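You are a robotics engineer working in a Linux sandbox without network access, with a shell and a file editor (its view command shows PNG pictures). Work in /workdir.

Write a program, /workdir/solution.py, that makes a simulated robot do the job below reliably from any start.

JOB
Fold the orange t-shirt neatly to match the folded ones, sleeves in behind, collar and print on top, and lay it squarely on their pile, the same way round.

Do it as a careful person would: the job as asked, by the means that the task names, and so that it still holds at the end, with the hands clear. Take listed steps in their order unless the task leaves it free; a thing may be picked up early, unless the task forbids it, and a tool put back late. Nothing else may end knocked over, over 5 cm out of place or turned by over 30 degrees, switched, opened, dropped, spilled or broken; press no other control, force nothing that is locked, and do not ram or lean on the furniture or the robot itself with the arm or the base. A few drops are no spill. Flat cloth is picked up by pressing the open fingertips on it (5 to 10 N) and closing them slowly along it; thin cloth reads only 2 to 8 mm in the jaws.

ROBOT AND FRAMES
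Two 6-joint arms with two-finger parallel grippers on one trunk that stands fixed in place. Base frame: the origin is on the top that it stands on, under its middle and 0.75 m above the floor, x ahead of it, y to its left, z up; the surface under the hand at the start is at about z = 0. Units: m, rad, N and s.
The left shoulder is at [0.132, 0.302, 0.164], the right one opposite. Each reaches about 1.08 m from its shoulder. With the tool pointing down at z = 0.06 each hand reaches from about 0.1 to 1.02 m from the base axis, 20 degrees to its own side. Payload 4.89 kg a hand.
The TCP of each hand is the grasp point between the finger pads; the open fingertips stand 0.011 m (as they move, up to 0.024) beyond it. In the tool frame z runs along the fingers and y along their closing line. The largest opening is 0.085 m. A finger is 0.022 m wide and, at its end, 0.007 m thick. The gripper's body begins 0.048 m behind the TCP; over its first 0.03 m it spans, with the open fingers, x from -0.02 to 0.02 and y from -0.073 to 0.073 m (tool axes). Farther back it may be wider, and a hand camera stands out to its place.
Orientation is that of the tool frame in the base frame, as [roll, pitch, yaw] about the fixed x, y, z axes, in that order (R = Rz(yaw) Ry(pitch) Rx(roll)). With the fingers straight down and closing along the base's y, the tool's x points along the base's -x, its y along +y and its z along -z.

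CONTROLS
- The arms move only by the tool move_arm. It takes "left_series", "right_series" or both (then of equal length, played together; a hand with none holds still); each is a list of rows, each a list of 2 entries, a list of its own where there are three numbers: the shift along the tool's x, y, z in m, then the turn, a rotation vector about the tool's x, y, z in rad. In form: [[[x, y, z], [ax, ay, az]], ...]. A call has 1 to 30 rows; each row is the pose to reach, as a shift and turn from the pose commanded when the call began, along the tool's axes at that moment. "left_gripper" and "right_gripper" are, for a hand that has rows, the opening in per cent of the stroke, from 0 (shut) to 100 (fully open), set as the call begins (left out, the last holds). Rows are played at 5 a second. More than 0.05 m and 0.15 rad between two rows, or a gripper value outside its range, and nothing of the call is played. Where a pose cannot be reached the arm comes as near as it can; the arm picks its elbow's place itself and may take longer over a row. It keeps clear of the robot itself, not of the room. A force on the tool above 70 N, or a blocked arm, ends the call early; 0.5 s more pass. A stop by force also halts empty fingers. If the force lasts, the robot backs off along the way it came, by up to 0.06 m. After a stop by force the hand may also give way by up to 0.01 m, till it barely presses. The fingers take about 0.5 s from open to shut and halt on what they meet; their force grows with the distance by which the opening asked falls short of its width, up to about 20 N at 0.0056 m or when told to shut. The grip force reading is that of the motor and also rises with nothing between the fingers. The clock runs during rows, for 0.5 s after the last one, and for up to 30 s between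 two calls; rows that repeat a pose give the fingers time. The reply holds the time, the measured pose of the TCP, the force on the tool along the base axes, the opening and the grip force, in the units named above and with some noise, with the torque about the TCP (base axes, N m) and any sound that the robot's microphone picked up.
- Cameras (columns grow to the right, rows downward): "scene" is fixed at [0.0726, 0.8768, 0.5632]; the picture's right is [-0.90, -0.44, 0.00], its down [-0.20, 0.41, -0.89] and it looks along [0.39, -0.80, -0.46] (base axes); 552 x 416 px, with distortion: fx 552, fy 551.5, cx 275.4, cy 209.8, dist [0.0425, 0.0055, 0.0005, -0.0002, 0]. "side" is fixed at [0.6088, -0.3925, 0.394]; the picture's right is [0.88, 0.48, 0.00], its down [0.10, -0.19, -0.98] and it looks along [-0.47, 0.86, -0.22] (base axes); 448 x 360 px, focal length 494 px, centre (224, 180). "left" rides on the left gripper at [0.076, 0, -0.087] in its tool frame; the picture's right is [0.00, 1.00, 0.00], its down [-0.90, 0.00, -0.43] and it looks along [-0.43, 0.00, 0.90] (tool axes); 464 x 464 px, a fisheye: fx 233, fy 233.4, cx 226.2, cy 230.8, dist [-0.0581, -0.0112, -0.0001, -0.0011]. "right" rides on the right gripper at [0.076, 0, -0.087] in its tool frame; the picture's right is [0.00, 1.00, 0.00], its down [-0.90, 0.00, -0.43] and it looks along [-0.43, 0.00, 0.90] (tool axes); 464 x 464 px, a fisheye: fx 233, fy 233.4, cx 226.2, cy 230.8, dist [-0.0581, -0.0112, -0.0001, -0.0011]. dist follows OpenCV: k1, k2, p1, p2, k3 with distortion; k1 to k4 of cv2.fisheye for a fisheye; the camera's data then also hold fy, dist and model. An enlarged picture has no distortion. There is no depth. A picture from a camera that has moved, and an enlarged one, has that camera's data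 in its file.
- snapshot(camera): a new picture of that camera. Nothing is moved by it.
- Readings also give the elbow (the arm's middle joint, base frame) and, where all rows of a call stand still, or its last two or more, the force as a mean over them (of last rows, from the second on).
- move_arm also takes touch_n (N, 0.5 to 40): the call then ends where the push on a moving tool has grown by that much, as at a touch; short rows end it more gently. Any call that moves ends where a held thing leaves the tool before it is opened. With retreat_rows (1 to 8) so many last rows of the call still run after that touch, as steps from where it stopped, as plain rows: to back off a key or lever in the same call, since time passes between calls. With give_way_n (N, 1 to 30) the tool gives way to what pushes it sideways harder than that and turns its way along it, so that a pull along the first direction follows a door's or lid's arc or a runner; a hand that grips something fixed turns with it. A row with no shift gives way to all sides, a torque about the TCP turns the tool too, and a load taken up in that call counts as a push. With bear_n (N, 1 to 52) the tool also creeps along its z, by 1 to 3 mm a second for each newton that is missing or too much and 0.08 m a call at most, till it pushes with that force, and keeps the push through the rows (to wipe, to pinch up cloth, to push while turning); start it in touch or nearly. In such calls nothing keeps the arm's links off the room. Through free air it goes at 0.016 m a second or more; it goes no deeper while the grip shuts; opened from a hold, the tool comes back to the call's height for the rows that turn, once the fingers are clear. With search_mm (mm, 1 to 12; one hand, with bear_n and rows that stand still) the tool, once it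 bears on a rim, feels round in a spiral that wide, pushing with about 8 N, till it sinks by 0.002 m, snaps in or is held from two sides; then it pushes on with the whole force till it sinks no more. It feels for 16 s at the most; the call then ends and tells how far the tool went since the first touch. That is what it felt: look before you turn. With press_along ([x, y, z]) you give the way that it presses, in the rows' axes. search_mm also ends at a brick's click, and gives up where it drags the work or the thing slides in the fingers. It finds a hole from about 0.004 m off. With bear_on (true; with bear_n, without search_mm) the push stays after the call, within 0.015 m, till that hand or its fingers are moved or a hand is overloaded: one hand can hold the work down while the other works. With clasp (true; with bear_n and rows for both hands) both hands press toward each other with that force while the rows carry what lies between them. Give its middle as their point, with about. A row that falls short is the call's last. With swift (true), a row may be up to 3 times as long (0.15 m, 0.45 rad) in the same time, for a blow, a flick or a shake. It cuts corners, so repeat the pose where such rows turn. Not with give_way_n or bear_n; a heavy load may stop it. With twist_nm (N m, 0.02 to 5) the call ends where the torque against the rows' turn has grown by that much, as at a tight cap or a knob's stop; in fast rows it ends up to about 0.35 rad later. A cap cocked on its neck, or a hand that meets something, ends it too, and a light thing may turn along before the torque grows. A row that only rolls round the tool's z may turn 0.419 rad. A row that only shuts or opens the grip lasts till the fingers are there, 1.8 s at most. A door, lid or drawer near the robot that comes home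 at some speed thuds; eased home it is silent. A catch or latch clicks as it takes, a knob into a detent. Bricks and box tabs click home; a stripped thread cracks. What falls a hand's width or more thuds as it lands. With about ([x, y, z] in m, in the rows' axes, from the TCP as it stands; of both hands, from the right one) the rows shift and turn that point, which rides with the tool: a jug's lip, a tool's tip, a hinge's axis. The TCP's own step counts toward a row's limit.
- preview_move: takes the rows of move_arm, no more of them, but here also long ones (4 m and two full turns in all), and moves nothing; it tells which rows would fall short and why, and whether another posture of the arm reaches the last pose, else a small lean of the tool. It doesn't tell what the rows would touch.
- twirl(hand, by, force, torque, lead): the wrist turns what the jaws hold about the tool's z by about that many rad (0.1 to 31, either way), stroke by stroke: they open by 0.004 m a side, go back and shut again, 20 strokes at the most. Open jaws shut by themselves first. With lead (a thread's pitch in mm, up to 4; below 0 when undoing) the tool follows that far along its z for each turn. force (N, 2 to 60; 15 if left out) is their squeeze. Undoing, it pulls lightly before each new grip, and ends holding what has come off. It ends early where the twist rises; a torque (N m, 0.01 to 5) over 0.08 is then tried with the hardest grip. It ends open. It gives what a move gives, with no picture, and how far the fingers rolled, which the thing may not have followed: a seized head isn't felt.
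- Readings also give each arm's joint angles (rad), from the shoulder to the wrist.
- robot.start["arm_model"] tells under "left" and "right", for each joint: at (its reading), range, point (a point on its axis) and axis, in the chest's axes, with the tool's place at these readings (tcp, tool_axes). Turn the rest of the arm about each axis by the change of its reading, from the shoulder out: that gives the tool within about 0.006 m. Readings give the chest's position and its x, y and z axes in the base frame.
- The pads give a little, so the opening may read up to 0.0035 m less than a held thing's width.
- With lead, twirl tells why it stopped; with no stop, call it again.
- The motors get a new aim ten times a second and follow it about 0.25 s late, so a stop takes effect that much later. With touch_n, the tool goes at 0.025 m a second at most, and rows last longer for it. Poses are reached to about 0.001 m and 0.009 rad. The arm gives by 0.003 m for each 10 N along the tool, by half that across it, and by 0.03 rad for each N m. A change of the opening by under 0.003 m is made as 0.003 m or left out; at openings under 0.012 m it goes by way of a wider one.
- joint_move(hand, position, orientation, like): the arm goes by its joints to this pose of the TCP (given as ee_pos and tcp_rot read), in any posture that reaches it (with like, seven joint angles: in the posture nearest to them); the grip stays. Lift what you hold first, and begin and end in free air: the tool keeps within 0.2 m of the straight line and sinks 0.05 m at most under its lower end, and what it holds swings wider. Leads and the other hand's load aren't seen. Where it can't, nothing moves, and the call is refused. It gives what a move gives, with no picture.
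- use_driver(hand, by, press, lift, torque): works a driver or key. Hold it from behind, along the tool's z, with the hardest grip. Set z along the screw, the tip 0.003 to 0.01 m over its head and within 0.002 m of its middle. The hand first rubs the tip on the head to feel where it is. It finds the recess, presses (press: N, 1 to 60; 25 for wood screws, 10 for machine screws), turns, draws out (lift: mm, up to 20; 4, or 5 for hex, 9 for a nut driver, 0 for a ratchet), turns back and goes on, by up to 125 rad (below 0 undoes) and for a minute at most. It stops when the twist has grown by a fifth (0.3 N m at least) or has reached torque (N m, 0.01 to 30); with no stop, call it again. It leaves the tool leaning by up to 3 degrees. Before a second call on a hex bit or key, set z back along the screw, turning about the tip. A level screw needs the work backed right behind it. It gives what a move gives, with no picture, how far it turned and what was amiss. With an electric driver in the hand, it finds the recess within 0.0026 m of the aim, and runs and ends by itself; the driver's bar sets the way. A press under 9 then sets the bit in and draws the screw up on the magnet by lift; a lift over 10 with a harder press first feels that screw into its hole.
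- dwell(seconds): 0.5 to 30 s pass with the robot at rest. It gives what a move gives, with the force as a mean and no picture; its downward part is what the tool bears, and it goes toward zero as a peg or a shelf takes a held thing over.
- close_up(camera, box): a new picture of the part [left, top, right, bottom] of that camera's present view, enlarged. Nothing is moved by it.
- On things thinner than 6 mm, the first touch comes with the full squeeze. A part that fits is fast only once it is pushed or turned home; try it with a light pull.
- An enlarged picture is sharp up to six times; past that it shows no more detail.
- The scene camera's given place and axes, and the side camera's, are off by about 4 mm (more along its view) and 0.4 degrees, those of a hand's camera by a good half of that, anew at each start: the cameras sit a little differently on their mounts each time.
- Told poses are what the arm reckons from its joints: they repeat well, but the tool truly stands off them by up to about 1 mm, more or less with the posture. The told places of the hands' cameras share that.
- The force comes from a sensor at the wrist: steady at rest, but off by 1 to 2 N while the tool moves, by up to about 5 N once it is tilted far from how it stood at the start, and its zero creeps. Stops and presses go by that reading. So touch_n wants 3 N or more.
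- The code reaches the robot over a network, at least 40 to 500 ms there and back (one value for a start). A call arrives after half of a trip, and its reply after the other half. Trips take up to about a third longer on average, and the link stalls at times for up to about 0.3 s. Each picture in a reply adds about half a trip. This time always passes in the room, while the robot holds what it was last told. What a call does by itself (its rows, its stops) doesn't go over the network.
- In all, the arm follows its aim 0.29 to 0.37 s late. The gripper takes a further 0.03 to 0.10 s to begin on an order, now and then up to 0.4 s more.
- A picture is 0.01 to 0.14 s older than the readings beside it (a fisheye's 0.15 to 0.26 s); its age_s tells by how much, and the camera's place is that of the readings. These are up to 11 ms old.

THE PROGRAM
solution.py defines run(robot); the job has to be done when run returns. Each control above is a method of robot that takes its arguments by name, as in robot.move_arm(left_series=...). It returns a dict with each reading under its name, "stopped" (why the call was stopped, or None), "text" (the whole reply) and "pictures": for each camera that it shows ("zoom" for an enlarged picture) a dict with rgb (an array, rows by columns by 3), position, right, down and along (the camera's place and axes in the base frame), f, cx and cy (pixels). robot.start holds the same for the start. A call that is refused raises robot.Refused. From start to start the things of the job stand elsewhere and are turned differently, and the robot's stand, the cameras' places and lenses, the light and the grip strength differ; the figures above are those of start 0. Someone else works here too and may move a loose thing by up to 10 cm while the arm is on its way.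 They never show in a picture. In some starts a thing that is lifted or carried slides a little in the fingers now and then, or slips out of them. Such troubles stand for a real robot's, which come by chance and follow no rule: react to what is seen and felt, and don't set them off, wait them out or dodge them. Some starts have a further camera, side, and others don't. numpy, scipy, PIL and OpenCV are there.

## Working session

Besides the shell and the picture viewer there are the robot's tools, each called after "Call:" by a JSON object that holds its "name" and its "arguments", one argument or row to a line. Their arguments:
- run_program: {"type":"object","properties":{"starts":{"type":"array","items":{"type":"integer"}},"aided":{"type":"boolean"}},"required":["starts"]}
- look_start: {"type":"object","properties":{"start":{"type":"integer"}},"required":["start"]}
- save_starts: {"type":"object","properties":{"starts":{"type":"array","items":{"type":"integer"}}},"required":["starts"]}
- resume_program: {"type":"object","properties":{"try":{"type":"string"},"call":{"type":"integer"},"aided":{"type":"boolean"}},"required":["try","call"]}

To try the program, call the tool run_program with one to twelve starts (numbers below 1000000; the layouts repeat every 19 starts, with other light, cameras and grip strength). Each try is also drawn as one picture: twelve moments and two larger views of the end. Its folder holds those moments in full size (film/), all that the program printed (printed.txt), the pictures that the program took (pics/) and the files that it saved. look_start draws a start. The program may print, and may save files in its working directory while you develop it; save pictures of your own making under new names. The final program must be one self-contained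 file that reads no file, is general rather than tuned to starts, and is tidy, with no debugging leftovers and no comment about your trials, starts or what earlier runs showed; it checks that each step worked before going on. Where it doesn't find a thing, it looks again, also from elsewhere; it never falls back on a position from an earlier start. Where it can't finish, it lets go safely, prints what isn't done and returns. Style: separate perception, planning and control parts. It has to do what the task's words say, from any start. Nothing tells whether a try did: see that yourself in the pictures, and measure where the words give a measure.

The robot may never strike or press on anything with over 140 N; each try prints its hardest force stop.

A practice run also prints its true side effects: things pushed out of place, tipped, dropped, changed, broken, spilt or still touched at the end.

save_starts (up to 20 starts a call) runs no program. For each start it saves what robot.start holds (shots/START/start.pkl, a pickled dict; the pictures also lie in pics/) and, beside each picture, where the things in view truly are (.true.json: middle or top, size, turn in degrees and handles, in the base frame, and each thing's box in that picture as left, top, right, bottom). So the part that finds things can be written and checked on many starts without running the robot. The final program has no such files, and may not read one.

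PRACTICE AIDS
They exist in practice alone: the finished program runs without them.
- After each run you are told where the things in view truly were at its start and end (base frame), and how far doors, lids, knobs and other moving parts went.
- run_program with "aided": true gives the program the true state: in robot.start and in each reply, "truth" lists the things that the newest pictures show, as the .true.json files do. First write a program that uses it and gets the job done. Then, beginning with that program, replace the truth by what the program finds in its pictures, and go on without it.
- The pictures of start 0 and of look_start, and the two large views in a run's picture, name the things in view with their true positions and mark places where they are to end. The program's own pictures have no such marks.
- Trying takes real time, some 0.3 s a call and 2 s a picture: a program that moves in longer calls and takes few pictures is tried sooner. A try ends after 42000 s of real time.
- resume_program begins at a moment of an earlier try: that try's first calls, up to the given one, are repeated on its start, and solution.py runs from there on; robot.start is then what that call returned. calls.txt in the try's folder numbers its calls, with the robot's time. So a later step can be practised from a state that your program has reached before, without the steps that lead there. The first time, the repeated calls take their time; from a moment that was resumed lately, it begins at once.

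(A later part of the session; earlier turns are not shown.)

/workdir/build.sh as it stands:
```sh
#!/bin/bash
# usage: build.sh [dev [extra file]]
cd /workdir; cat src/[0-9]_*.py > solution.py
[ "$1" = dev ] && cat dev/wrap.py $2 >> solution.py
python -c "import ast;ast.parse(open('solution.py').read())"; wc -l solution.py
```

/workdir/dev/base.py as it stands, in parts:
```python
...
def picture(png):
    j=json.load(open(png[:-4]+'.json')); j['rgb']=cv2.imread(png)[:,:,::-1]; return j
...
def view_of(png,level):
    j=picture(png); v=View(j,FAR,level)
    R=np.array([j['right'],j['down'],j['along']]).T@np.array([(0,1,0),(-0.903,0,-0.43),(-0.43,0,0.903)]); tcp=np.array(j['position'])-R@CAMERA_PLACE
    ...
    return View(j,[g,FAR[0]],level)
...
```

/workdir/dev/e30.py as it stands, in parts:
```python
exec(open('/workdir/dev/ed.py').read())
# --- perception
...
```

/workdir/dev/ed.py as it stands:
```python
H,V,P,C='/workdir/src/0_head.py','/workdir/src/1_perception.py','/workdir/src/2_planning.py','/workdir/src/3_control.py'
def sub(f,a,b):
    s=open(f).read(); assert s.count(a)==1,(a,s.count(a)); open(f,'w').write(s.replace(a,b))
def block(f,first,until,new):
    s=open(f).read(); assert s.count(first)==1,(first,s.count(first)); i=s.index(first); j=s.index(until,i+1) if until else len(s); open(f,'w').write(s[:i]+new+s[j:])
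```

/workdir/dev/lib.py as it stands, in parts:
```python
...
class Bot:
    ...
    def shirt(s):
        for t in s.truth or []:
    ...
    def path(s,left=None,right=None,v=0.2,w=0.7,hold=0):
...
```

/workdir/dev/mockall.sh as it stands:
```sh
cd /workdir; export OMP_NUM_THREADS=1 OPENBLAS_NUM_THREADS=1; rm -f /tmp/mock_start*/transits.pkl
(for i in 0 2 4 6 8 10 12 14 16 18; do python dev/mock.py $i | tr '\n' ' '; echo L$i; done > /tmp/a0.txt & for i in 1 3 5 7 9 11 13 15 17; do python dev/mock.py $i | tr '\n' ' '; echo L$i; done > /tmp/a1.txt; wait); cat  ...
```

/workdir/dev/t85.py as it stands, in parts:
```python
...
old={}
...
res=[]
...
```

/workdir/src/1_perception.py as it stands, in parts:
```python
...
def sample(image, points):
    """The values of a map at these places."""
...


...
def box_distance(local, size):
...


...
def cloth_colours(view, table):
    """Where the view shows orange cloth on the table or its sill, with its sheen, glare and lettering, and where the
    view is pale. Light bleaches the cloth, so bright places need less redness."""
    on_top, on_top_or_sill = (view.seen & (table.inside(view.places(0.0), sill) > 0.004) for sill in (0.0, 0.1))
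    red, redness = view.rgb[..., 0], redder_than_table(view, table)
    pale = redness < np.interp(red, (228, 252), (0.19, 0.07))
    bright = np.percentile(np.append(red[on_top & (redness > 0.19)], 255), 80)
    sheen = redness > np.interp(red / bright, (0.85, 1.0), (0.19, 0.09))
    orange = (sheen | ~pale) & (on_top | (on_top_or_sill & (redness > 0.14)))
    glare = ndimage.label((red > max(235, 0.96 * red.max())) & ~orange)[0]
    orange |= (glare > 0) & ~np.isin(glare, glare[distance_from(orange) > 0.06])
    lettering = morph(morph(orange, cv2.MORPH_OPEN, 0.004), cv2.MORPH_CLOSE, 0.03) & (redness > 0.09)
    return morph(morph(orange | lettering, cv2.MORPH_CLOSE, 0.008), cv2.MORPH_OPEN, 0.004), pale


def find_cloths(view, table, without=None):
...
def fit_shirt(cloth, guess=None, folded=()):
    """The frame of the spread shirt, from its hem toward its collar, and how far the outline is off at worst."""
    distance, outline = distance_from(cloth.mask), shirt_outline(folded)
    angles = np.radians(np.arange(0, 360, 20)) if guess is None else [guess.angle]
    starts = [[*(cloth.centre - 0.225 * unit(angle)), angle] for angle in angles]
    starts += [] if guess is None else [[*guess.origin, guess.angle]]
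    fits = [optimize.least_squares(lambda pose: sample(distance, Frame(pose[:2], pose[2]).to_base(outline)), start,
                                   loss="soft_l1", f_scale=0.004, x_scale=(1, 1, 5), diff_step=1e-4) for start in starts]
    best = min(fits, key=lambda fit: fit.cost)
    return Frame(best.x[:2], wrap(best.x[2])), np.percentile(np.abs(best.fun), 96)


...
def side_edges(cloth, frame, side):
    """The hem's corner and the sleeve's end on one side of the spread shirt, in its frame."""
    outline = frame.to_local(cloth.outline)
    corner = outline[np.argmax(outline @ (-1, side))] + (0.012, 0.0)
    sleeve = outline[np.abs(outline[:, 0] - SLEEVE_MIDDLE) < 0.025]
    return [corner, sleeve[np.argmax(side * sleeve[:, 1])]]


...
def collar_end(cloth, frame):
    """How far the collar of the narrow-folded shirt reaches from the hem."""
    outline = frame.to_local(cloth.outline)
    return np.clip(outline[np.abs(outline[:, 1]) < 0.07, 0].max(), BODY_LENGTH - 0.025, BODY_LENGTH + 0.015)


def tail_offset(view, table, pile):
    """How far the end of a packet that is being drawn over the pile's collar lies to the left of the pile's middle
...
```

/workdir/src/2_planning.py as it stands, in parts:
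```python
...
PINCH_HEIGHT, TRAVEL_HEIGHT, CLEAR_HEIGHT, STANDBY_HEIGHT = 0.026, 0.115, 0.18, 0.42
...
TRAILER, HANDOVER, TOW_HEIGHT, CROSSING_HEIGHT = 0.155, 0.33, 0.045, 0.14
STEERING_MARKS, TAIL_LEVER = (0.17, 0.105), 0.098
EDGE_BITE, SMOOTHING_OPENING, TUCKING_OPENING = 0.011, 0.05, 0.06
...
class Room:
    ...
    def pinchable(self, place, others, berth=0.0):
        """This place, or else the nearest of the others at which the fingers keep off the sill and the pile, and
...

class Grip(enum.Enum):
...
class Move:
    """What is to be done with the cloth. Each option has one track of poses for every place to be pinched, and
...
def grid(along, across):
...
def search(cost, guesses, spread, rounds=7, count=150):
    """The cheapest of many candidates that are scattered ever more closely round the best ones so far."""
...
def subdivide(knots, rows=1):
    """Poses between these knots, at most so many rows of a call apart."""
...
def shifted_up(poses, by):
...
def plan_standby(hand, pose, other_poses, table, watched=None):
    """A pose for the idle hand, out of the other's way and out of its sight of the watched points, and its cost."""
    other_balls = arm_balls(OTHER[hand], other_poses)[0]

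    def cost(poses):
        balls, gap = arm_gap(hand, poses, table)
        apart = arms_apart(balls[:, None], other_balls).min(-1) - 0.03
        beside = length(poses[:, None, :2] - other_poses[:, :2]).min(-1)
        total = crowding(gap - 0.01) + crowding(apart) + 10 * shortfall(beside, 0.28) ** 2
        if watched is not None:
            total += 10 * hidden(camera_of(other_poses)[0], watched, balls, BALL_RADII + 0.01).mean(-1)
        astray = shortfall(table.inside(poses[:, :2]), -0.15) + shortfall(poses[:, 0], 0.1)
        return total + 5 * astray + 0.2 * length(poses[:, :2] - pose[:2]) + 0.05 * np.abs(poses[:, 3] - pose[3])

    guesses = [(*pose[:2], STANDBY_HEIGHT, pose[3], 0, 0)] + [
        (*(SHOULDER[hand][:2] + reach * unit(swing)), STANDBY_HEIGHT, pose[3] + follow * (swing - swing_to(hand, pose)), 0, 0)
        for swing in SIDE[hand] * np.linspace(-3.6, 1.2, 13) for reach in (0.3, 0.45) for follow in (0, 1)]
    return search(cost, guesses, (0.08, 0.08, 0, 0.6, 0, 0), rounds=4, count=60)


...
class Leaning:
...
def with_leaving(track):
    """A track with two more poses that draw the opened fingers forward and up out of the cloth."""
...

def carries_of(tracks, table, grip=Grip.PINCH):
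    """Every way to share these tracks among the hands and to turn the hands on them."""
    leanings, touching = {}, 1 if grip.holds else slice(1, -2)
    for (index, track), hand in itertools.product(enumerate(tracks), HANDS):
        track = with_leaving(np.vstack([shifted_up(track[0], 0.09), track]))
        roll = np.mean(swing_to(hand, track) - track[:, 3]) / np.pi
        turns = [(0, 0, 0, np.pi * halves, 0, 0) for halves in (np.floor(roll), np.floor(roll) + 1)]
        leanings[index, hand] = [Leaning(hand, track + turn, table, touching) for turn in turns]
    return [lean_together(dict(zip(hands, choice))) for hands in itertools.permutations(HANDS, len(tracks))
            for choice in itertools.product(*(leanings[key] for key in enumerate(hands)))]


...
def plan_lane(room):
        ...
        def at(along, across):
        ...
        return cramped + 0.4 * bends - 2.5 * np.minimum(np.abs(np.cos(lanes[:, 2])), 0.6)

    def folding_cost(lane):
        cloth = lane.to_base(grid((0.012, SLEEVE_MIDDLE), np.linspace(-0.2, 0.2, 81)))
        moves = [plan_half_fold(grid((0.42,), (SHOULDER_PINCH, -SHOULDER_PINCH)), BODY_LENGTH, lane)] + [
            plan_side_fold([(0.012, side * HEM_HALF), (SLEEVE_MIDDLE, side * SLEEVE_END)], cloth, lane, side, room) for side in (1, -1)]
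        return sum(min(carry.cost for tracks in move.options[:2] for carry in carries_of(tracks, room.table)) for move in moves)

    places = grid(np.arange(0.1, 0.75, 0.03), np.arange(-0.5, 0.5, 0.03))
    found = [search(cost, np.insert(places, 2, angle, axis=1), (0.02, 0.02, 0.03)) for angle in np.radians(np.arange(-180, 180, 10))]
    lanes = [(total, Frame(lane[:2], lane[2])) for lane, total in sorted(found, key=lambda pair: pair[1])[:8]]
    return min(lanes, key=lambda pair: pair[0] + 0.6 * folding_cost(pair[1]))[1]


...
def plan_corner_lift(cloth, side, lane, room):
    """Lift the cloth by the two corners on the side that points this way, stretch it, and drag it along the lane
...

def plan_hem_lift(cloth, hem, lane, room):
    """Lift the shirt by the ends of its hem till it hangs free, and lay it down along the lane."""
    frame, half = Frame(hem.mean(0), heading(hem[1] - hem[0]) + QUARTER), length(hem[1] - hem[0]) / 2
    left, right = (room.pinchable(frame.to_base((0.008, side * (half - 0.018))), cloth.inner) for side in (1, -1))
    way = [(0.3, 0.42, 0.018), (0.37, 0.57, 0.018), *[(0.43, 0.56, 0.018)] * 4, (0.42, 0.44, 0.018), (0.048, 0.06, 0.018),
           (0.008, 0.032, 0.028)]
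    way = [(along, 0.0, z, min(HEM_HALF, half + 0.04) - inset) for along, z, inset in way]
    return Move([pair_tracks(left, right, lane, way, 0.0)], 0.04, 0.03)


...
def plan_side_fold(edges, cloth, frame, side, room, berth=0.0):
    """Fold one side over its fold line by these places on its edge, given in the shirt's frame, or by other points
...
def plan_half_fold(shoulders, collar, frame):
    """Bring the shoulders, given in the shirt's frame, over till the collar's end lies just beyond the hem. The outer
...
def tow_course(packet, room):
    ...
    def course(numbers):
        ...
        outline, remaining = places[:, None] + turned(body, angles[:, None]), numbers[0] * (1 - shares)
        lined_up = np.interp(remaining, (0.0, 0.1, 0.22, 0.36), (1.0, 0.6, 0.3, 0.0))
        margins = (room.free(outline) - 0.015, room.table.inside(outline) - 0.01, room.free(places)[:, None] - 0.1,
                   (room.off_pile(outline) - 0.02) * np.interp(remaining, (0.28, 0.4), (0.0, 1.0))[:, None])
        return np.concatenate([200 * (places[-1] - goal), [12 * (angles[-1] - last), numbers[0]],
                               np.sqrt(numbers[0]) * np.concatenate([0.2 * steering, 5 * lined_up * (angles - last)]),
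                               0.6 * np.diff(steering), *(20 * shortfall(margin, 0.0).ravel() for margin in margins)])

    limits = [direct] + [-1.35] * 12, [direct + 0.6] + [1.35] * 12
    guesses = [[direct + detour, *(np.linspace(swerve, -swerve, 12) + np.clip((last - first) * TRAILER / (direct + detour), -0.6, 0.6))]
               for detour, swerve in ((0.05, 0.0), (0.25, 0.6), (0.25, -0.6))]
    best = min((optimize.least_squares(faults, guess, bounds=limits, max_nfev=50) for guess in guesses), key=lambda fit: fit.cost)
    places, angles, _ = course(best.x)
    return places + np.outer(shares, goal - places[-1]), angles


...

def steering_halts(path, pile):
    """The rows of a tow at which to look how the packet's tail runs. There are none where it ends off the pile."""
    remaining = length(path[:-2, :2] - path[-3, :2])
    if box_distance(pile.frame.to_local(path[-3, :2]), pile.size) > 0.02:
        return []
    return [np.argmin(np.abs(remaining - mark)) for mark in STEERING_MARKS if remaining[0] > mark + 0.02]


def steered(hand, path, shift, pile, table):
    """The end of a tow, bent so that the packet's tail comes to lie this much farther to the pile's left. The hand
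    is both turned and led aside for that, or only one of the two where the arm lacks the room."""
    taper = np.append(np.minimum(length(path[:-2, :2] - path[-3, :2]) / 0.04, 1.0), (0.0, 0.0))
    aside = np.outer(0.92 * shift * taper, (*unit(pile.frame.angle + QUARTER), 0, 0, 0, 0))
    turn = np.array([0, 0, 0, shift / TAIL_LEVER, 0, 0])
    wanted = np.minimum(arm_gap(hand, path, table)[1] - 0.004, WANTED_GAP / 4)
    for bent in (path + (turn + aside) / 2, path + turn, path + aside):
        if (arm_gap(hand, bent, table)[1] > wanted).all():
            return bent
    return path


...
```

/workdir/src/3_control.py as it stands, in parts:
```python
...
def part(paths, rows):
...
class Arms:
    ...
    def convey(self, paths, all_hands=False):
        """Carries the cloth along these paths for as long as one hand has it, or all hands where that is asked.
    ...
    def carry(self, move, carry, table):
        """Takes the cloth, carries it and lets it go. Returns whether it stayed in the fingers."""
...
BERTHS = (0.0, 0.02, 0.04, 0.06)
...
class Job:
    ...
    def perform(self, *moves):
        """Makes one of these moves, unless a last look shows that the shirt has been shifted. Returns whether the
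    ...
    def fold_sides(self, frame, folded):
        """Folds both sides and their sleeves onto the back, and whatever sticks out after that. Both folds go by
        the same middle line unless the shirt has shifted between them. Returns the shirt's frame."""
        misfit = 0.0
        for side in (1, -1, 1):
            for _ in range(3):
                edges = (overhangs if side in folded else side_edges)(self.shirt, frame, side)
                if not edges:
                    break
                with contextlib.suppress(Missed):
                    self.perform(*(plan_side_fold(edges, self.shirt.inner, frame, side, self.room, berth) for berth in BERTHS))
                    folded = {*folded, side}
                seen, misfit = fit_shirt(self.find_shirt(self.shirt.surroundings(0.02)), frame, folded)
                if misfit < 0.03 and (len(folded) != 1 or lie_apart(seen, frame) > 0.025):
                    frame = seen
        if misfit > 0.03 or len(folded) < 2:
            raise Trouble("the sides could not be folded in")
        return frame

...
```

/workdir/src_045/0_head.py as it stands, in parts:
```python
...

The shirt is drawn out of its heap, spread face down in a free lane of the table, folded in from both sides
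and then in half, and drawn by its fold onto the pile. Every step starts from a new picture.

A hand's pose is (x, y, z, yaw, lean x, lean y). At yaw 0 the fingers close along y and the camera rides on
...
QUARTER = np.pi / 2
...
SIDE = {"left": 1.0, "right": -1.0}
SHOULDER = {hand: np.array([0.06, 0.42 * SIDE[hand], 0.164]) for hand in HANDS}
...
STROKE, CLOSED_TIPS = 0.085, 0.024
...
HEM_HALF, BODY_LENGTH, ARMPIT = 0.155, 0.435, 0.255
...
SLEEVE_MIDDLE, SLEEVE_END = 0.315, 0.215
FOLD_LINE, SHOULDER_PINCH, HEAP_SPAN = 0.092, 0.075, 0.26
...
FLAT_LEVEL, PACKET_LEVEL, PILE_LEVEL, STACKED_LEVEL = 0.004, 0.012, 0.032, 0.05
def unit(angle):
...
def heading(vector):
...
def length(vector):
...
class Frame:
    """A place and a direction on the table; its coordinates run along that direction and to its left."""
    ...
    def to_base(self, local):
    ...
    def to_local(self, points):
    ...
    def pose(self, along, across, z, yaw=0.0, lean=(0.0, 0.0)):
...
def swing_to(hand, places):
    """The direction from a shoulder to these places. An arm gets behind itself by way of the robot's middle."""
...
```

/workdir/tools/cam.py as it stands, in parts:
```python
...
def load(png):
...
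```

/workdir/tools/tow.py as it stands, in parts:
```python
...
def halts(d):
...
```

View /workdir/viz/a.png

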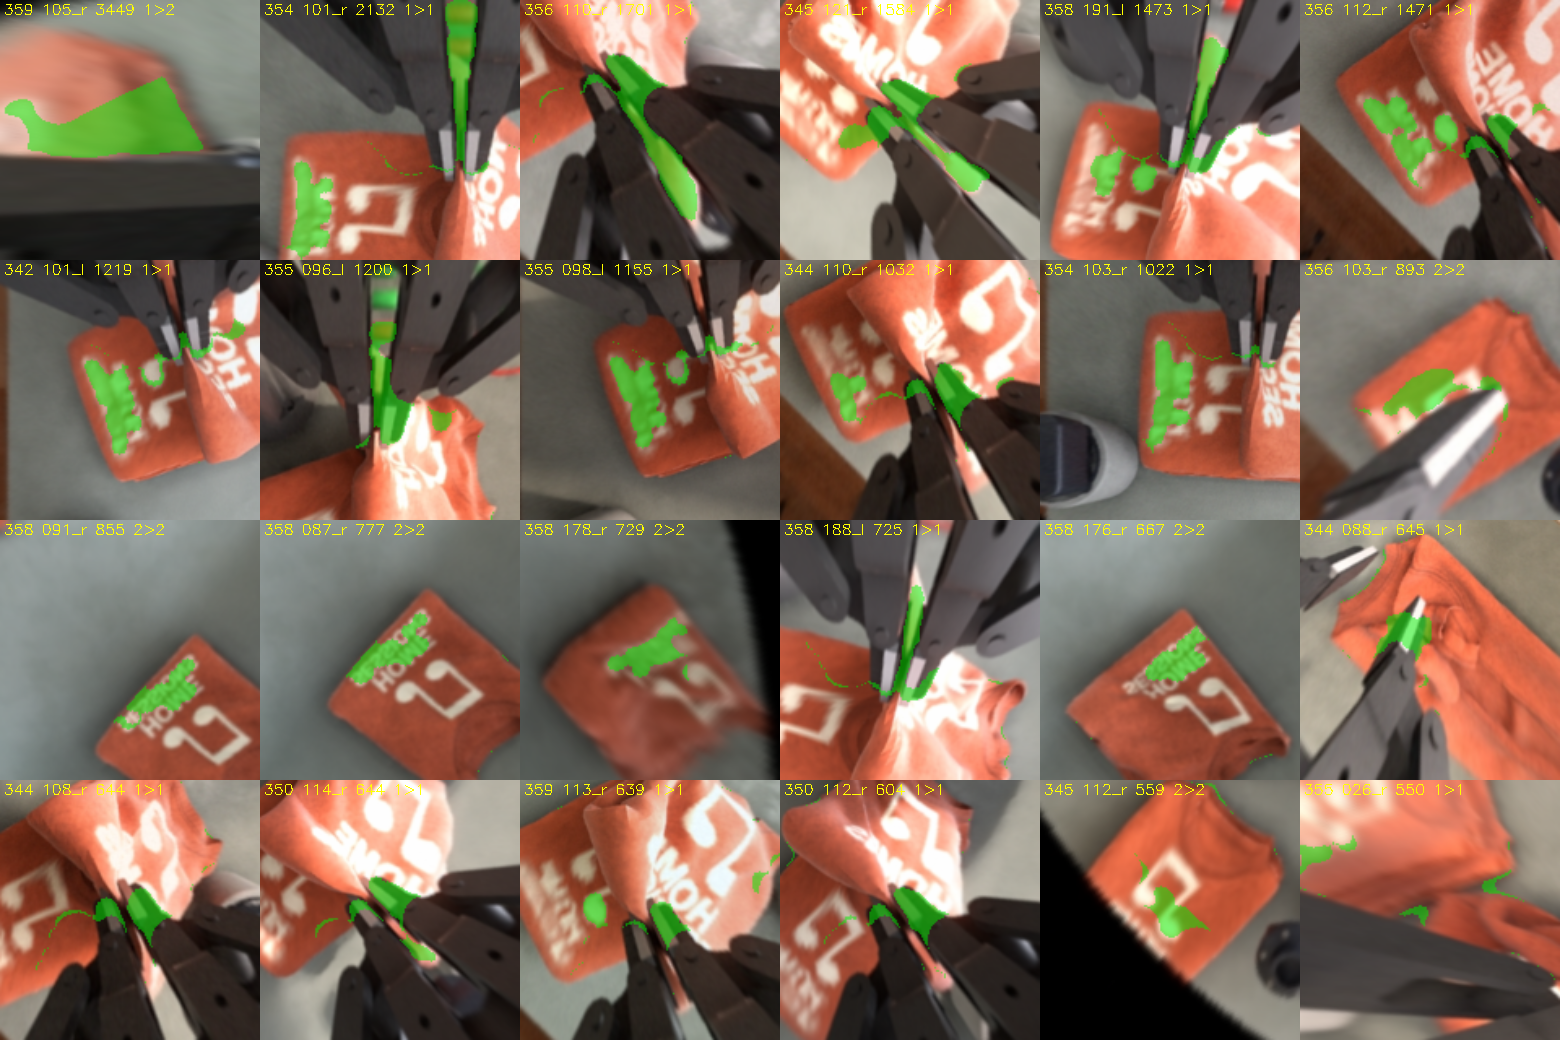

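```bash
cd /workdir; export OMP_NUM_THREADS=1 OPENBLAS_NUM_THREADS=1; python - <<'EOF'
exec(open('/workdir/dev/ed.py').read())
sub(V,'cv2.MORPH_CLOSE, 0.03) & (redness > 0.09)','cv2.MORPH_CLOSE, 0.03) & on_top & (redness > 0.09)')
EOF
python dev/t85.py; cat > dev/t86.py <<'EOF'
exec(open('/workdir/tools/tow.py').read().split("if __name__")[0])
for p in sorted(glob.glob('/workdir/runs/045_*')):
    d=p.split('/')[-1]; room,_=load(d); print(d[9:],[(t,round(float(tail_offset(view_of(png,PACKET_LEVEL),room.table,room.pile)),3)) for png,t,_ in halts(d)])
EOF
python dev/t86.py; awk 'length>120{print FILENAME": "FNR": "length}' src/*.py | wc -l
```

```text
84 [2123, 1669, 1555, 1432, 1402, 1151, 1131, 1050, 1021, 984, 777, 729, 722, 691, 647, 600, 489, 477, 467, 410, 392, 379, 371, 348, 298, 251, 212, 211, 197, 195, 188, 182, 174, 162, 141, 128, 123, 121, 120, 112, 111, 100, 94, 79, 78, 76, 73, 68, 62, 61, 56, 52, 50, 48, 42, 42, 41, 40, 39, 36, 36, 33, 29, 28, 27, 23, 23, 22, 22, 21, 21, 18, 18, 18, 18, 16, 16, 16, 15, 15, 15, 13, 13, 11]
342 [('-0.021', -0.021), ('-0.006', -0.006)]
344 [('-0.018', -0.018), ('-0.004', -0.004)]
345 [('-0.027', -0.027), ('-0.006', -0.006)]
349 [('-0.053', -0.053), ('-0.017', -0.017)]
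350 [('-0.040', -0.04), ('0.011', 0.011)]
353 [('0.004', 0.004), ('0.009', 0.009)]
354 [('-0.009', -0.009), ('-0.007', -0.007)]
355 [('-0.030', -0.03), ('-0.010', -0.01)]
356 [('-0.005', -0.005), ('0.003', 0.003)]
357 [('-0.038', -0.038), ('0.007', 0.007)]
358 [('-0.003', -0.003), ('0.006', 0.006)]
359 [('-0.009', -0.009), ('-0.001', -0.001)]
24
```

View /workdir/viz/a.png

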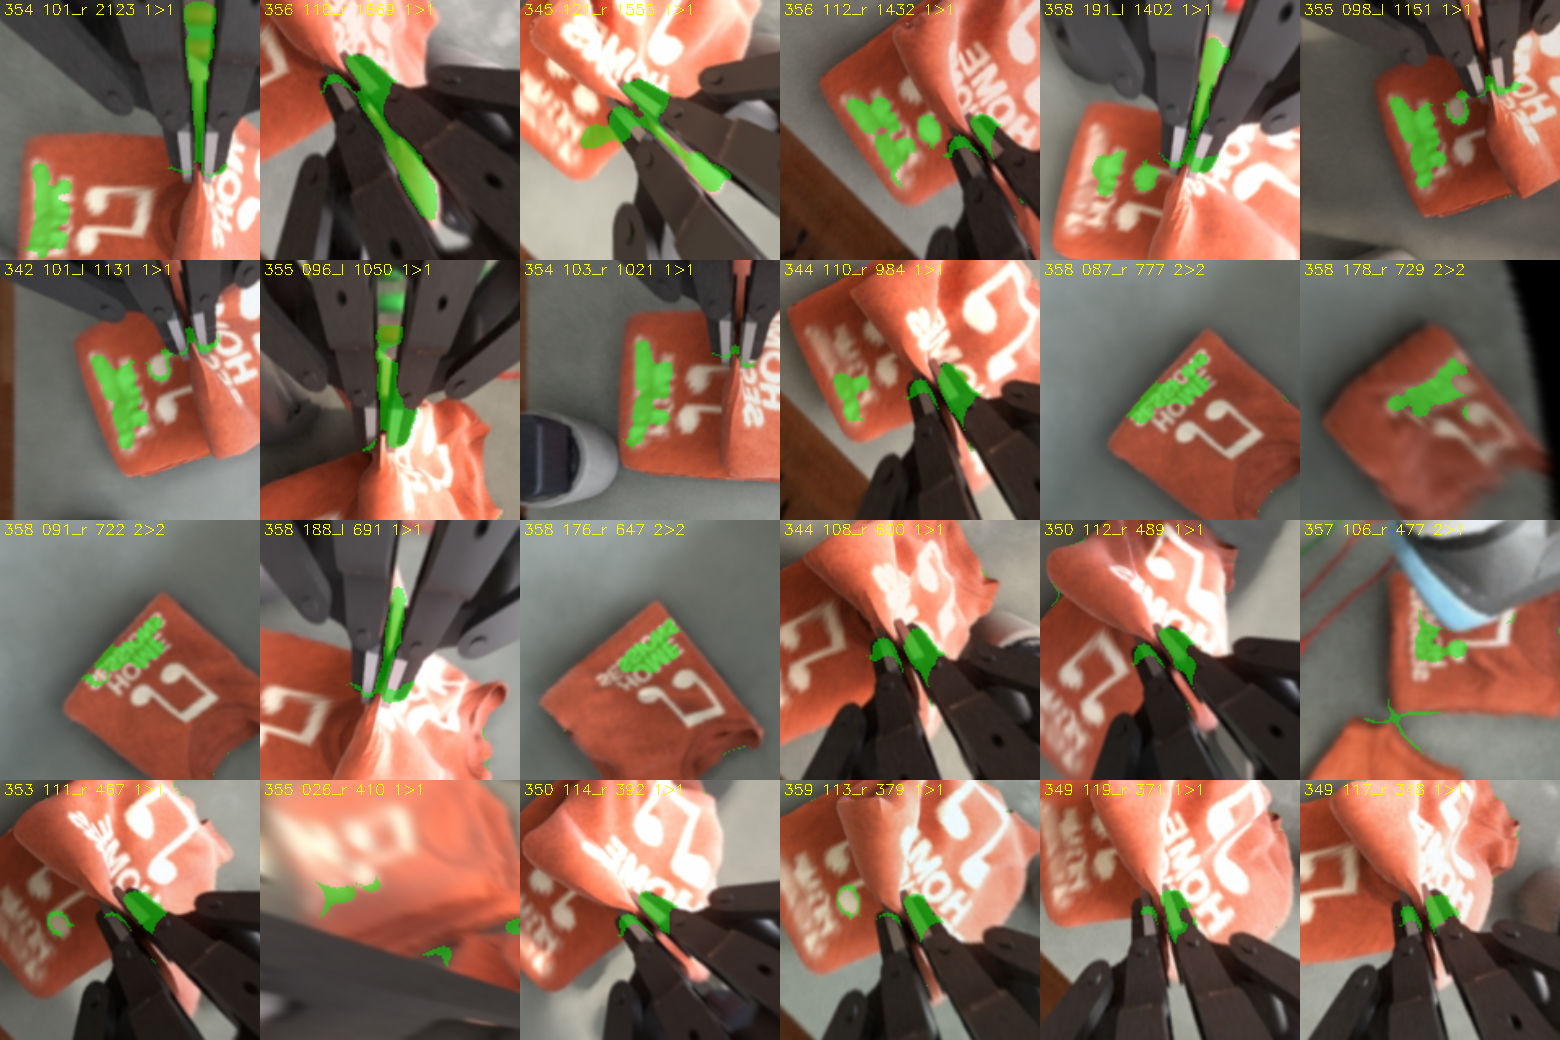

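```bash
cd /workdir; awk 'length>120{print FILENAME":"FNR": "$0}' src/*.py; ./build.sh; python -m pyflakes solution.py 2>&1 | head; python - <<'EOF'
import re
s=open('/workdir/solution.py').read()
for n in sorted(set(re.findall(r'\b[A-Z][A-Z_]{2,}\b',s))|set(re.findall(r'def (\w+)',s))):
    if len(re.findall(r'\b'+n+r'\b',s))<2: print('once:',n)
EOF
```

```text
src/1_perception.py:258:                                    loss="soft_l1", f_scale=0.004, x_scale=(1, 1, 5), diff_step=1e-4) for start in starts]
src/1_perception.py:304:         misfit = 0.6 * abs(length(chord) - 2 * HEM_HALF) + np.abs(local[:count + 1, 0]).max() + length(sides - square).mean()
src/2_planning.py:145:     swings, reaches = (np.interp(shares, (0, 1), values) for values in (swing_to(hand, ends), length(ends - SHOULDER[hand][:2])))
src/2_planning.py:210:         (*(SHOULDER[hand][:2] + reach * unit(swing)), STANDBY_HEIGHT, pose[3] + follow * (swing - swing_to(hand, pose)), 0, 0)
src/2_planning.py:348:         swept = np.hstack([at(np.linspace(0.0, 0.37, 7), np.linspace(-0.21, 0.21, 7)), at((0.44,), np.linspace(-0.14, 0.14, 5))])
src/2_planning.py:362:             plan_side_fold([(0.012, side * HEM_HALF), (SLEEVE_MIDDLE, side * SLEEVE_END)], cloth, lane, side, room) for side in (1, -1)]
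src/2_planning.py:363:         return sum(min(carry.cost for tracks in move.options[:2] for carry in carries_of(tracks, room.table)) for move in moves)
src/2_planning.py:366:     found = [search(cost, np.insert(places, 2, angle, axis=1), (0.02, 0.02, 0.03)) for angle in np.radians(np.arange(-180, 180, 10))]
src/2_planning.py:377:     return Move([[subdivide([(*middle, 0.09, yaw, 0, 0), (*middle, 0.22, yaw, 0, 0), *way], rows=2)] for yaw in yaws], STROKE, 0.07, Grip.CLUTCH)
src/2_planning.py:385:     knots = [(*start.to_base((along, 0.0)), z, start.angle, half, 0) for along, z in ((0.0, PINCH_HEIGHT), (0.03, 0.11))]
src/2_planning.py:396:     left, right = (room.pinchable(corner + 0.018 * unit(heading(cloth.centre - corner)), cloth.inner) for corner in corners)
src/2_planning.py:407:     way = [(0.3, 0.42, 0.018), (0.37, 0.57, 0.018), *[(0.43, 0.56, 0.018)] * 4, (0.42, 0.44, 0.018), (0.048, 0.06, 0.018),
src/2_planning.py:422:             crosswise = {side: Frame(lane.to_base((0.21, 0.19 * side)), lane.angle - side * QUARTER) for side in (1, -1)}
src/2_planning.py:423:             moves = [plan_corner_lift(cloth, frame.angle + side * QUARTER, way, room) for side, way in crosswise.items()]
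src/2_planning.py:438:     return np.hstack([first + share * (last - first), z, yaw + 0 * z, 0.47 * turn / np.pi * unit(heading(last - first))])
src/2_planning.py:451:     pinches = [room.pinchable(frame.to_base(np.subtract(edge, (0.0, EDGE_BITE * side))), cloth, berth) for edge in edges]
src/2_planning.py:483:         steering = np.interp(shares[1:], np.linspace(0, 1, len(numbers) - 1), numbers[1:]) * np.minimum(numbers[0] * shares[1:] / 0.04, 1)
src/2_planning.py:498:     guesses = [[direct + detour, *(np.linspace(swerve, -swerve, 12) + np.clip((last - first) * TRAILER / (direct + detour), -0.6, 0.6))]
src/2_planning.py:500:     best = min((optimize.least_squares(faults, guess, bounds=limits, max_nfev=50) for guess in guesses), key=lambda fit: fit.cost)
src/3_control.py:193:             paths = {hand: with_leaving(np.vstack([self.poses[hand], path[max(reached - 1, 1):0:-1] + (0, 0, 0.004, 0, 0, 0)]))
src/3_control.py:282:         glimpses = sorted((cloth for view in views for cloth in find_cloths(view, self.table)), key=lambda cloth: cloth.unseen)
src/3_control.py:287:             if (pile is None or self.shirt is None) and all(length(spot.mean(0) - cloth.centre) > 0.12 for cloth in known):
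src/3_control.py:317:         whole_lane = self.lane.to_base(grid((-0.02, 0.15, 0.32), (-0.23, 0.23)).tolist() + [(0.46, -0.15), (0.46, 0.15)])
src/3_control.py:344:                     self.perform(*(plan_side_fold(edges, self.shirt.inner, frame, side, self.room, berth) for berth in BERTHS))
1578 solution.py
python3.13: No module named pyflakes
once: CHAIN_APPROX_NONE
once: INTER_LINEAR
once: MORPH_DILATE
once: MORPH_ELLIPSE
once: RETR_EXTERNAL
once: TCP
```

```bash
cd /workdir; cat > /tmp/e4.py <<'EOF'
exec(open('/workdir/dev/ed.py').read())
sub(H,'''The shirt is drawn out of its heap, spread face down in a free lane of the table, folded in from both sides
and then in half, and drawn by its fold onto the pile. Every step starts from a new picture.
''','''The shirt is drawn out of its heap, spread face down in a free lane of the table, and folded in from both sides
and then in half. The packet is drawn by its fold onto the pile, steered into line on the way, smoothed, and tucked
in where it hangs over. Every step starts from a new picture, which also checks the step before.
''')
sub(V,'''    fits = [optimize.least_squares(lambda pose: sample(distance, Frame(pose[:2], pose[2]).to_base(outline)), start,
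                                   loss="soft_l1", f_scale=0.004, x_scale=(1, 1, 5), diff_step=1e-4) for start in starts]
''','''    fits = [optimize.least_squares(lambda pose: sample(distance, Frame(pose[:2], pose[2]).to_base(outline)), start,
                                   loss="soft_l1", f_scale=0.004, x_scale=(1, 1, 5), diff_step=1e-4)
            for start in starts]
''')
sub(V,'''        misfit = 0.6 * abs(length(chord) - 2 * HEM_HALF) + np.abs(local[:count + 1, 0]).max() + length(sides - square).mean()
''','''        bulge = np.abs(local[:count + 1, 0]).max()
        misfit = 0.6 * abs(length(chord) - 2 * HEM_HALF) + bulge + length(sides - square).mean()
''')
sub(V,'''    sleeve = outline[np.abs(outline[:, 0] - SLEEVE_MIDDLE) < 0.025]
''','''    off_sleeve = np.abs(outline[:, 0] - SLEEVE_MIDDLE)
    sleeve = outline[off_sleeve < off_sleeve.min() + 0.025]
''')
sub(V,'''    return np.clip(outline[np.abs(outline[:, 1]) < 0.07, 0].max(), BODY_LENGTH - 0.025, BODY_LENGTH + 0.015)
''','''    return min(outline[np.abs(outline[:, 1]) < 0.07, 0].max(initial=BODY_LENGTH - 0.025), BODY_LENGTH + 0.015)
''')
sub(P,'''    swings, reaches = (np.interp(shares, (0, 1), values) for values in (swing_to(hand, ends), length(ends - SHOULDER[hand][:2])))
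''','''    swings = np.interp(shares, (0, 1), swing_to(hand, ends))
    reaches = np.interp(shares, (0, 1), length(ends - SHOULDER[hand][:2]))
''')
sub(P,'''    guesses = [(*pose[:2], STANDBY_HEIGHT, pose[3], 0, 0)] + [
        (*(SHOULDER[hand][:2] + reach * unit(swing)), STANDBY_HEIGHT, pose[3] + follow * (swing - swing_to(hand, pose)), 0, 0)
        for swing in SIDE[hand] * np.linspace(-3.6, 1.2, 13) for reach in (0.3, 0.45) for follow in (0, 1)]
''','''    guesses = [(*pose[:2], STANDBY_HEIGHT, pose[3], 0, 0)]
    for swing, reach, follow in itertools.product(SIDE[hand] * np.linspace(-3.6, 1.2, 13), (0.3, 0.45), (0, 1)):
        yaw = pose[3] + follow * (swing - swing_to(hand, pose))
        guesses.append((*(SHOULDER[hand][:2] + reach * unit(swing)), STANDBY_HEIGHT, yaw, 0, 0))
''')
sub(P,'''        swept = np.hstack([at(np.linspace(0.0, 0.37, 7), np.linspace(-0.21, 0.21, 7)), at((0.44,), np.linspace(-0.14, 0.14, 5))])
''','''        swept = np.hstack([at(np.linspace(0.0, 0.37, 7), np.linspace(-0.21, 0.21, 7)),
                           at((0.44,), np.linspace(-0.14, 0.14, 5))])
''')
block(P,'        moves = [plan_half_fold(grid((0.42,)','    places = grid(np.arange(0.1','''        moves = [plan_half_fold(grid((0.42,), (SHOULDER_PINCH, -SHOULDER_PINCH)), BODY_LENGTH, lane)]
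        for side in (1, -1):
            edges = [(0.012, side * HEM_HALF), (SLEEVE_MIDDLE, side * SLEEVE_END)]
            moves.append(plan_side_fold(edges, cloth, lane, side, room))
        return sum(min(carry.cost for tracks in move.options[:2] for carry in carries_of(tracks, room.table))
                   for move in moves)

''')
sub(P,'''    found = [search(cost, np.insert(places, 2, angle, axis=1), (0.02, 0.02, 0.03)) for angle in np.radians(np.arange(-180, 180, 10))]
''','''    found = [search(cost, np.insert(places, 2, angle, axis=1), (0.02, 0.02, 0.03))
             for angle in np.radians(np.arange(-180, 180, 10))]
''')
sub(P,'''    return Move([[subdivide([(*middle, 0.09, yaw, 0, 0), (*middle, 0.22, yaw, 0, 0), *way], rows=2)] for yaw in yaws], STROKE, 0.07, Grip.CLUTCH)
''','''    options = [[subdivide([(*middle, 0.09, yaw, 0, 0), (*middle, 0.22, yaw, 0, 0), *way], rows=2)] for yaw in yaws]
    return Move(options, STROKE, 0.07, Grip.CLUTCH)
''')
sub(P,'''    knots = [(*start.to_base((along, 0.0)), z, start.angle, half, 0) for along, z in ((0.0, PINCH_HEIGHT), (0.03, 0.11))]
''','''    lift = ((0.0, PINCH_HEIGHT), (0.03, 0.11))
    knots = [(*start.to_base((along, 0.0)), z, start.angle, half, 0) for along, z in lift]
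''')
sub(P,'''    left, right = (room.pinchable(corner + 0.018 * unit(heading(cloth.centre - corner)), cloth.inner) for corner in corners)
''','''    left, right = (room.pinchable(corner + 0.018 * unit(heading(cloth.centre - corner)), cloth.inner)
                   for corner in corners)
''')
sub(P,'''    way = [(0.3, 0.42, 0.018), (0.37, 0.57, 0.018), *[(0.43, 0.56, 0.018)] * 4, (0.42, 0.44, 0.018), (0.048, 0.06, 0.018),
           (0.008, 0.032, 0.028)]
''','''    way = [(0.3, 0.42, 0.018), (0.37, 0.57, 0.018), *[(0.43, 0.56, 0.018)] * 4,
           (0.42, 0.44, 0.018), (0.048, 0.06, 0.018), (0.008, 0.032, 0.028)]
''')
sub(P,'''            crosswise = {side: Frame(lane.to_base((0.21, 0.19 * side)), lane.angle - side * QUARTER) for side in (1, -1)}
            moves = [plan_corner_lift(cloth, frame.angle + side * QUARTER, way, room) for side, way in crosswise.items()]
''','''            moves = [plan_turn_over(cloth, frame, side, lane, room) for side in (1, -1)]
''')
sub(P,'''def plan_hem_lift(''','''def plan_turn_over(cloth, frame, side, lane, room):
    """Lift a shirt that lies face up by one of its sides, and drag it across the lane."""
    crosswise = Frame(lane.to_base((0.21, 0.19 * side)), lane.angle - side * QUARTER)
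    return plan_corner_lift(cloth, frame.angle + side * QUARTER, crosswise, room)


def plan_hem_lift(''')
sub(P,'''    return np.hstack([first + share * (last - first), z, yaw + 0 * z, 0.47 * turn / np.pi * unit(heading(last - first))])
''','''    lean = 0.47 * turn / np.pi * unit(heading(last - first))
    return np.hstack([first + share * (last - first), z, yaw + 0 * z, lean])
''')
sub(P,'''    pinches = [room.pinchable(frame.to_base(np.subtract(edge, (0.0, EDGE_BITE * side))), cloth, berth) for edge in edges]
''','''    bites = frame.to_base(np.subtract(edges, (0.0, EDGE_BITE * side)))
    pinches = [room.pinchable(bite, cloth, berth) for bite in bites]
''')
sub(P,'''        steering = np.interp(shares[1:], np.linspace(0, 1, len(numbers) - 1), numbers[1:]) * np.minimum(numbers[0] * shares[1:] / 0.04, 1)
''','''        easing_in = np.minimum(numbers[0] * shares[1:] / 0.04, 1)
        steering = easing_in * np.interp(shares[1:], np.linspace(0, 1, len(numbers) - 1), numbers[1:])
''')
block(P,'    limits = [direct] + [-1.35]','    return places + np.outer','''    def fit(detour, swerve):
        bend = np.clip((last - first) * TRAILER / (direct + detour), -0.6, 0.6)
        guess = [direct + detour, *(np.linspace(swerve, -swerve, 12) + bend)]
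        limits = [direct] + [-1.35] * 12, [direct + 0.6] + [1.35] * 12
        return optimize.least_squares(faults, guess, bounds=limits, max_nfev=50)

    best = min(fit(0.05, 0.0), fit(0.25, 0.6), fit(0.25, -0.6), key=lambda found: found.cost)
    places, angles, _ = course(best.x)
''')
block(P,'def steering_halts','    aside = np.outer','''def way_left(path):
    """How far the hand has yet to go from each pose of its path till it lets go."""
    steps = length(np.diff(path[:-2, :2], axis=0))
    return np.append(np.cumsum(steps[::-1])[::-1], np.zeros(3))


def steering_halts(path, pile):
    """The rows of a tow at which to look how the packet's tail runs. There are none where it ends off the pile."""
    if box_distance(pile.frame.to_local(path[-3, :2]), pile.size) > 0.02:
        return []
    remaining = way_left(path)
    return [np.argmin(np.abs(remaining - mark)) for mark in STEERING_MARKS if remaining[0] > mark + 0.02]


def steered(hand, path, shift, pile, table):
    """The end of a tow, bent so that the packet's tail comes to lie this much farther to the pile's left. The hand
    is both turned and led aside for that, or only one of the two where the arm lacks the room."""
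    taper = np.minimum(way_left(path) / 0.04, 1.0)
''')
sub(P,'''def carries_of(''','''def way_back(path, pose):
    """The path from this pose back to where the cloth was taken, and off it."""
    reached = np.argmin(length(path[1:-2, :3] - pose[:3])) + 1
    return with_leaving(np.vstack([pose, shifted_up(path[max(reached - 1, 1):0:-1], 0.004)]))


def carries_of(''')
EOF
python /tmp/e4.py; sed -n '/    def carry(self/,/    def release/p' src/3_control.py
```

```text
    def carry(self, move, carry, table):
        """Takes the cloth, carries it and lets it go. Returns whether it stayed in the fingers."""
        self.grasp(part(carry.paths, 1), move.opening, move.grip)
        paths = part(carry.paths, slice(2, None))
        if move.stretch:
            paths = self.stretch(paths, table)
        if move.steer_by is not None:
            paths = self.steer(paths, move.steer_by, table)
        kept = bool(self.holding(paths)) and self.convey(part(paths, slice(-2)), move.undo_on_slip)
        if move.undo_on_slip and not kept and self.holding(paths):
            hand, path = next(iter(carry.paths.items()))
            reached = np.argmin(length(path[1:-2, :3] - self.poses[hand][:3])) + 1
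            paths = {hand: with_leaving(np.vstack([self.poses[hand], path[max(reached - 1, 1):0:-1] + (0, 0, 0.004, 0, 0, 0)]))
                     for hand, path in carry.paths.items()}
            self.convey(part(paths, slice(-2)))
        if self.holding(paths):
            self.release(part(paths, slice(-2, None)), move.release)
        else:
            self.release({hand: lifted(self.poses[hand], CLEAR_HEIGHT) for hand in paths}, move.release)
        return kept

    def release(self, way_out, opening):
```

```bash
cd /workdir; cat > /tmp/e5.py <<'EOF'
exec(open('/workdir/dev/ed.py').read())
block(P,'def way_back(','def carries_of(','''def way_back(paths, poses):
    """Paths from these poses back to where the cloth was taken, and off it."""
    reached = 1 + np.argmin(sum(length(path[1:-2, :3] - poses[hand][:3]) for hand, path in paths.items()))
    return {hand: with_leaving(np.vstack([poses[hand], shifted_up(path[max(reached - 1, 1):0:-1], 0.004)]))
            for hand, path in paths.items()}


''')
block(C,'            hand, path = next(iter(carry.paths.items()))\n            reached','            self.convey(part(paths, slice(-2)))','''            paths = way_back(carry.paths, self.poses)
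''')
sub(C,'''        glimpses = sorted((cloth for view in views for cloth in find_cloths(view, self.table)), key=lambda cloth: cloth.unseen)
''','''        glimpses = [cloth for view in views for cloth in find_cloths(view, self.table)]
        glimpses.sort(key=lambda cloth: cloth.unseen)
''')
sub(C,'''            if (pile is None or self.shirt is None) and all(length(spot.mean(0) - cloth.centre) > 0.12 for cloth in known):
''','''            unexplored = all(length(spot.mean(0) - cloth.centre) > 0.12 for cloth in known)
            if unexplored and (pile is None or self.shirt is None):
''')
sub(C,'''        whole_lane = self.lane.to_base(grid((-0.02, 0.15, 0.32), (-0.23, 0.23)).tolist() + [(0.46, -0.15), (0.46, 0.15)])
''','''        whole_lane = self.lane.to_base([*grid((-0.02, 0.15, 0.32), (-0.23, 0.23)), (0.46, -0.15), (0.46, 0.15)])
''')
sub(C,'''                with contextlib.suppress(Missed):
                    self.perform(*(plan_side_fold(edges, self.shirt.inner, frame, side, self.room, berth) for berth in BERTHS))
''','''                moves = [plan_side_fold(edges, self.shirt.inner, frame, side, self.room, berth) for berth in BERTHS]
                with contextlib.suppress(Missed):
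                    self.perform(*moves)
''')
EOF
python /tmp/e5.py; awk 'length>120{print FILENAME":"FNR": "$0}' src/*.py; ./build.sh dev; for i in $(seq 0 18); do grep "^CARRY\|^LANE" /tmp/mock_start$i/log.txt 2>/dev/null | sed 's/cpu [0-9.]*//' > /tmp/old$i.txt; done; ls /tmp/mock_start0 2>/dev/null | head -3; time bash dev/mockall.sh; grep -h "TROUBLE\|Trace" /tmp/mock_start*/log.txt | sort | uniq -c;  for i in $(seq 0 18); do echo -n "L$i: "; grep "^CARRY" /tmp/mock_start$i/log.txt | awk '{printf "%s/%s ", $3,$5}'; echo; done
```

```text
1720 solution.py
log.txt
room.pkl
v01.png
Still running in the background as job /tmp/bash_jobs.1000/e2889e54cc50 (pid 2652).
```

```bash
cd /workdir; cat /tmp/bash_jobs.1000/e2889e54cc50/stdout; for i in $(seq 0 18); do grep "^CARRY\|^LANE" /tmp/mock_start$i/log.txt | sed 's/cpu [0-9.]*//' | diff - /tmp/old$i.txt | grep -c '^<' | tr '\n' ' '; done
```

```text
1720 solution.py
log.txt
room.pkl
v01.png
67 s real, t=161 L0;65 s real, t=172 L2;82 s real, t=186 L4;74 s real, t=182 L6;74 s real, t=176 L8;76 s real, t=176 L10;68 s real, t=160 L12;72 s real, t=179 L14;69 s real, t=157 L16;66 s real, t=178 L18;66 s real, t=172 L1;80 s real, t=191 L3;65 s real, t=164 L5;99 s real, t=173 L7;70 s real, t=171 L9;69 s real, t=178 L11;61 s real, t=163 L13;73 s real, t=195 L15;92 s real, t=174 L17;
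L0: 0.1/0.067 0.6/0.029 0.1/0.089 0.0/0.088 0.0/0.031 0.4/0.022 0.4/0.032 0.0/0.044 
L1: 0.0/0.087 1.9/0.023 1.4/0.023 0.5/0.024 0.3/0.024 0.8/0.019 3.2/0.025 1.3/0.019 
L2: 0.0/0.085 1.8/0.024 1.4/0.023 0.6/0.024 0.3/0.023 0.8/0.018 3.3/0.022 4.6/0.022 
L3: 0.0/0.094 3.4/0.021 2.5/0.016 2.0/0.021 0.4/0.022 0.9/0.023 3.9/0.026 2.1/0.023 5.2/0.019 
L4: 0.0/0.094 3.3/0.019 2.5/0.016 1.9/0.022 0.4/0.024 0.9/0.023 4.1/0.028 2.1/0.020 6.2/0.019 
L5: 0.1/0.056 0.7/0.025 0.1/0.078 0.0/0.089 0.0/0.032 0.3/0.036 0.2/0.034 0.2/0.022 
L6: 0.0/0.086 1.8/0.024 1.4/0.024 0.5/0.025 0.3/0.022 0.8/0.019 3.7/0.033 1.6/0.025 7.2/0.020 
L7: 0.1/0.057 2.6/0.020 1.3/0.023 1.3/0.017 7.0/0.007 4.7/0.016 0.7/0.026 1.0/0.024 
L8: 0.0/0.087 2.0/0.022 1.5/0.021 0.6/0.023 0.3/0.022 0.8/0.019 3.8/0.025 1.0/0.026 0.8/0.026 
L9: 0.1/0.089 1.9/0.023 1.4/0.023 0.6/0.022 0.3/0.021 0.7/0.022 3.5/0.019 2.0/0.020 
L10: 0.0/0.087 2.0/0.022 1.5/0.022 0.5/0.025 0.3/0.023 0.9/0.017 3.7/0.025 2.1/0.023 1.5/0.017 
L11: 0.0/0.088 2.0/0.021 1.4/0.024 0.5/0.026 0.3/0.025 1.0/0.016 3.6/0.029 1.1/0.021 2.3/0.017 
L12: 0.0/0.057 1.9/0.021 2.7/0.023 0.0/0.046 0.0/0.070 3.3/0.027 0.1/0.030 0.2/0.022 
L13: 0.1/0.067 0.7/0.023 0.1/0.077 0.0/0.090 0.0/0.035 0.3/0.033 0.2/0.037 0.0/0.047 
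L14: 0.0/0.085 2.1/0.021 1.5/0.020 0.5/0.026 0.3/0.022 1.0/0.016 3.6/0.030 1.4/0.021 4.7/0.021 
L15: 0.0/0.093 3.4/0.020 2.4/0.016 2.0/0.021 0.4/0.022 0.9/0.021 4.1/0.025 2.1/0.020 2.7/0.029 
L16: 0.0/0.063 0.6/0.019 0.1/0.076 0.0/0.075 0.0/0.033 0.3/0.026 0.0/0.060 0.0/0.058 
L17: 0.1/0.058 2.7/0.020 1.3/0.020 1.4/0.019 6.0/0.008 4.4/0.017 3.2/0.023 1.1/0.018 
L18: 0.1/0.088 2.0/0.022 1.5/0.022 0.5/0.024 0.3/0.022 0.9/0.018 4.3/0.020 2.1/0.018 
3 6 1 3 6 6 3 3 4 2 4 3 5 5 4 5 3 2 3 
```

```bash
cd /workdir; ./build.sh; cp solution.py /workdir/dev/solution_v1.py; cut -c1-300 runs/045_start342/printed.txt; tail -5 runs/045_start342/calls.txt | cut -c1-200; ls runs/045_start342/pics | tail -4; grep -c "" solution.py; grep -n "open(\|truth\|pickle\|print(" solution.py
```

```text
1616 solution.py
5799 s real, t=238
95 229.5 s move_arm
96 232.1 s move_arm
97 233.3 s move_arm
98 238.4 s move_arm
99 238.6 s snapshot
107_right.json
107_right.png
121_right.json
121_right.png
1616
1616:        print(f"Not done: {trouble}.")
```

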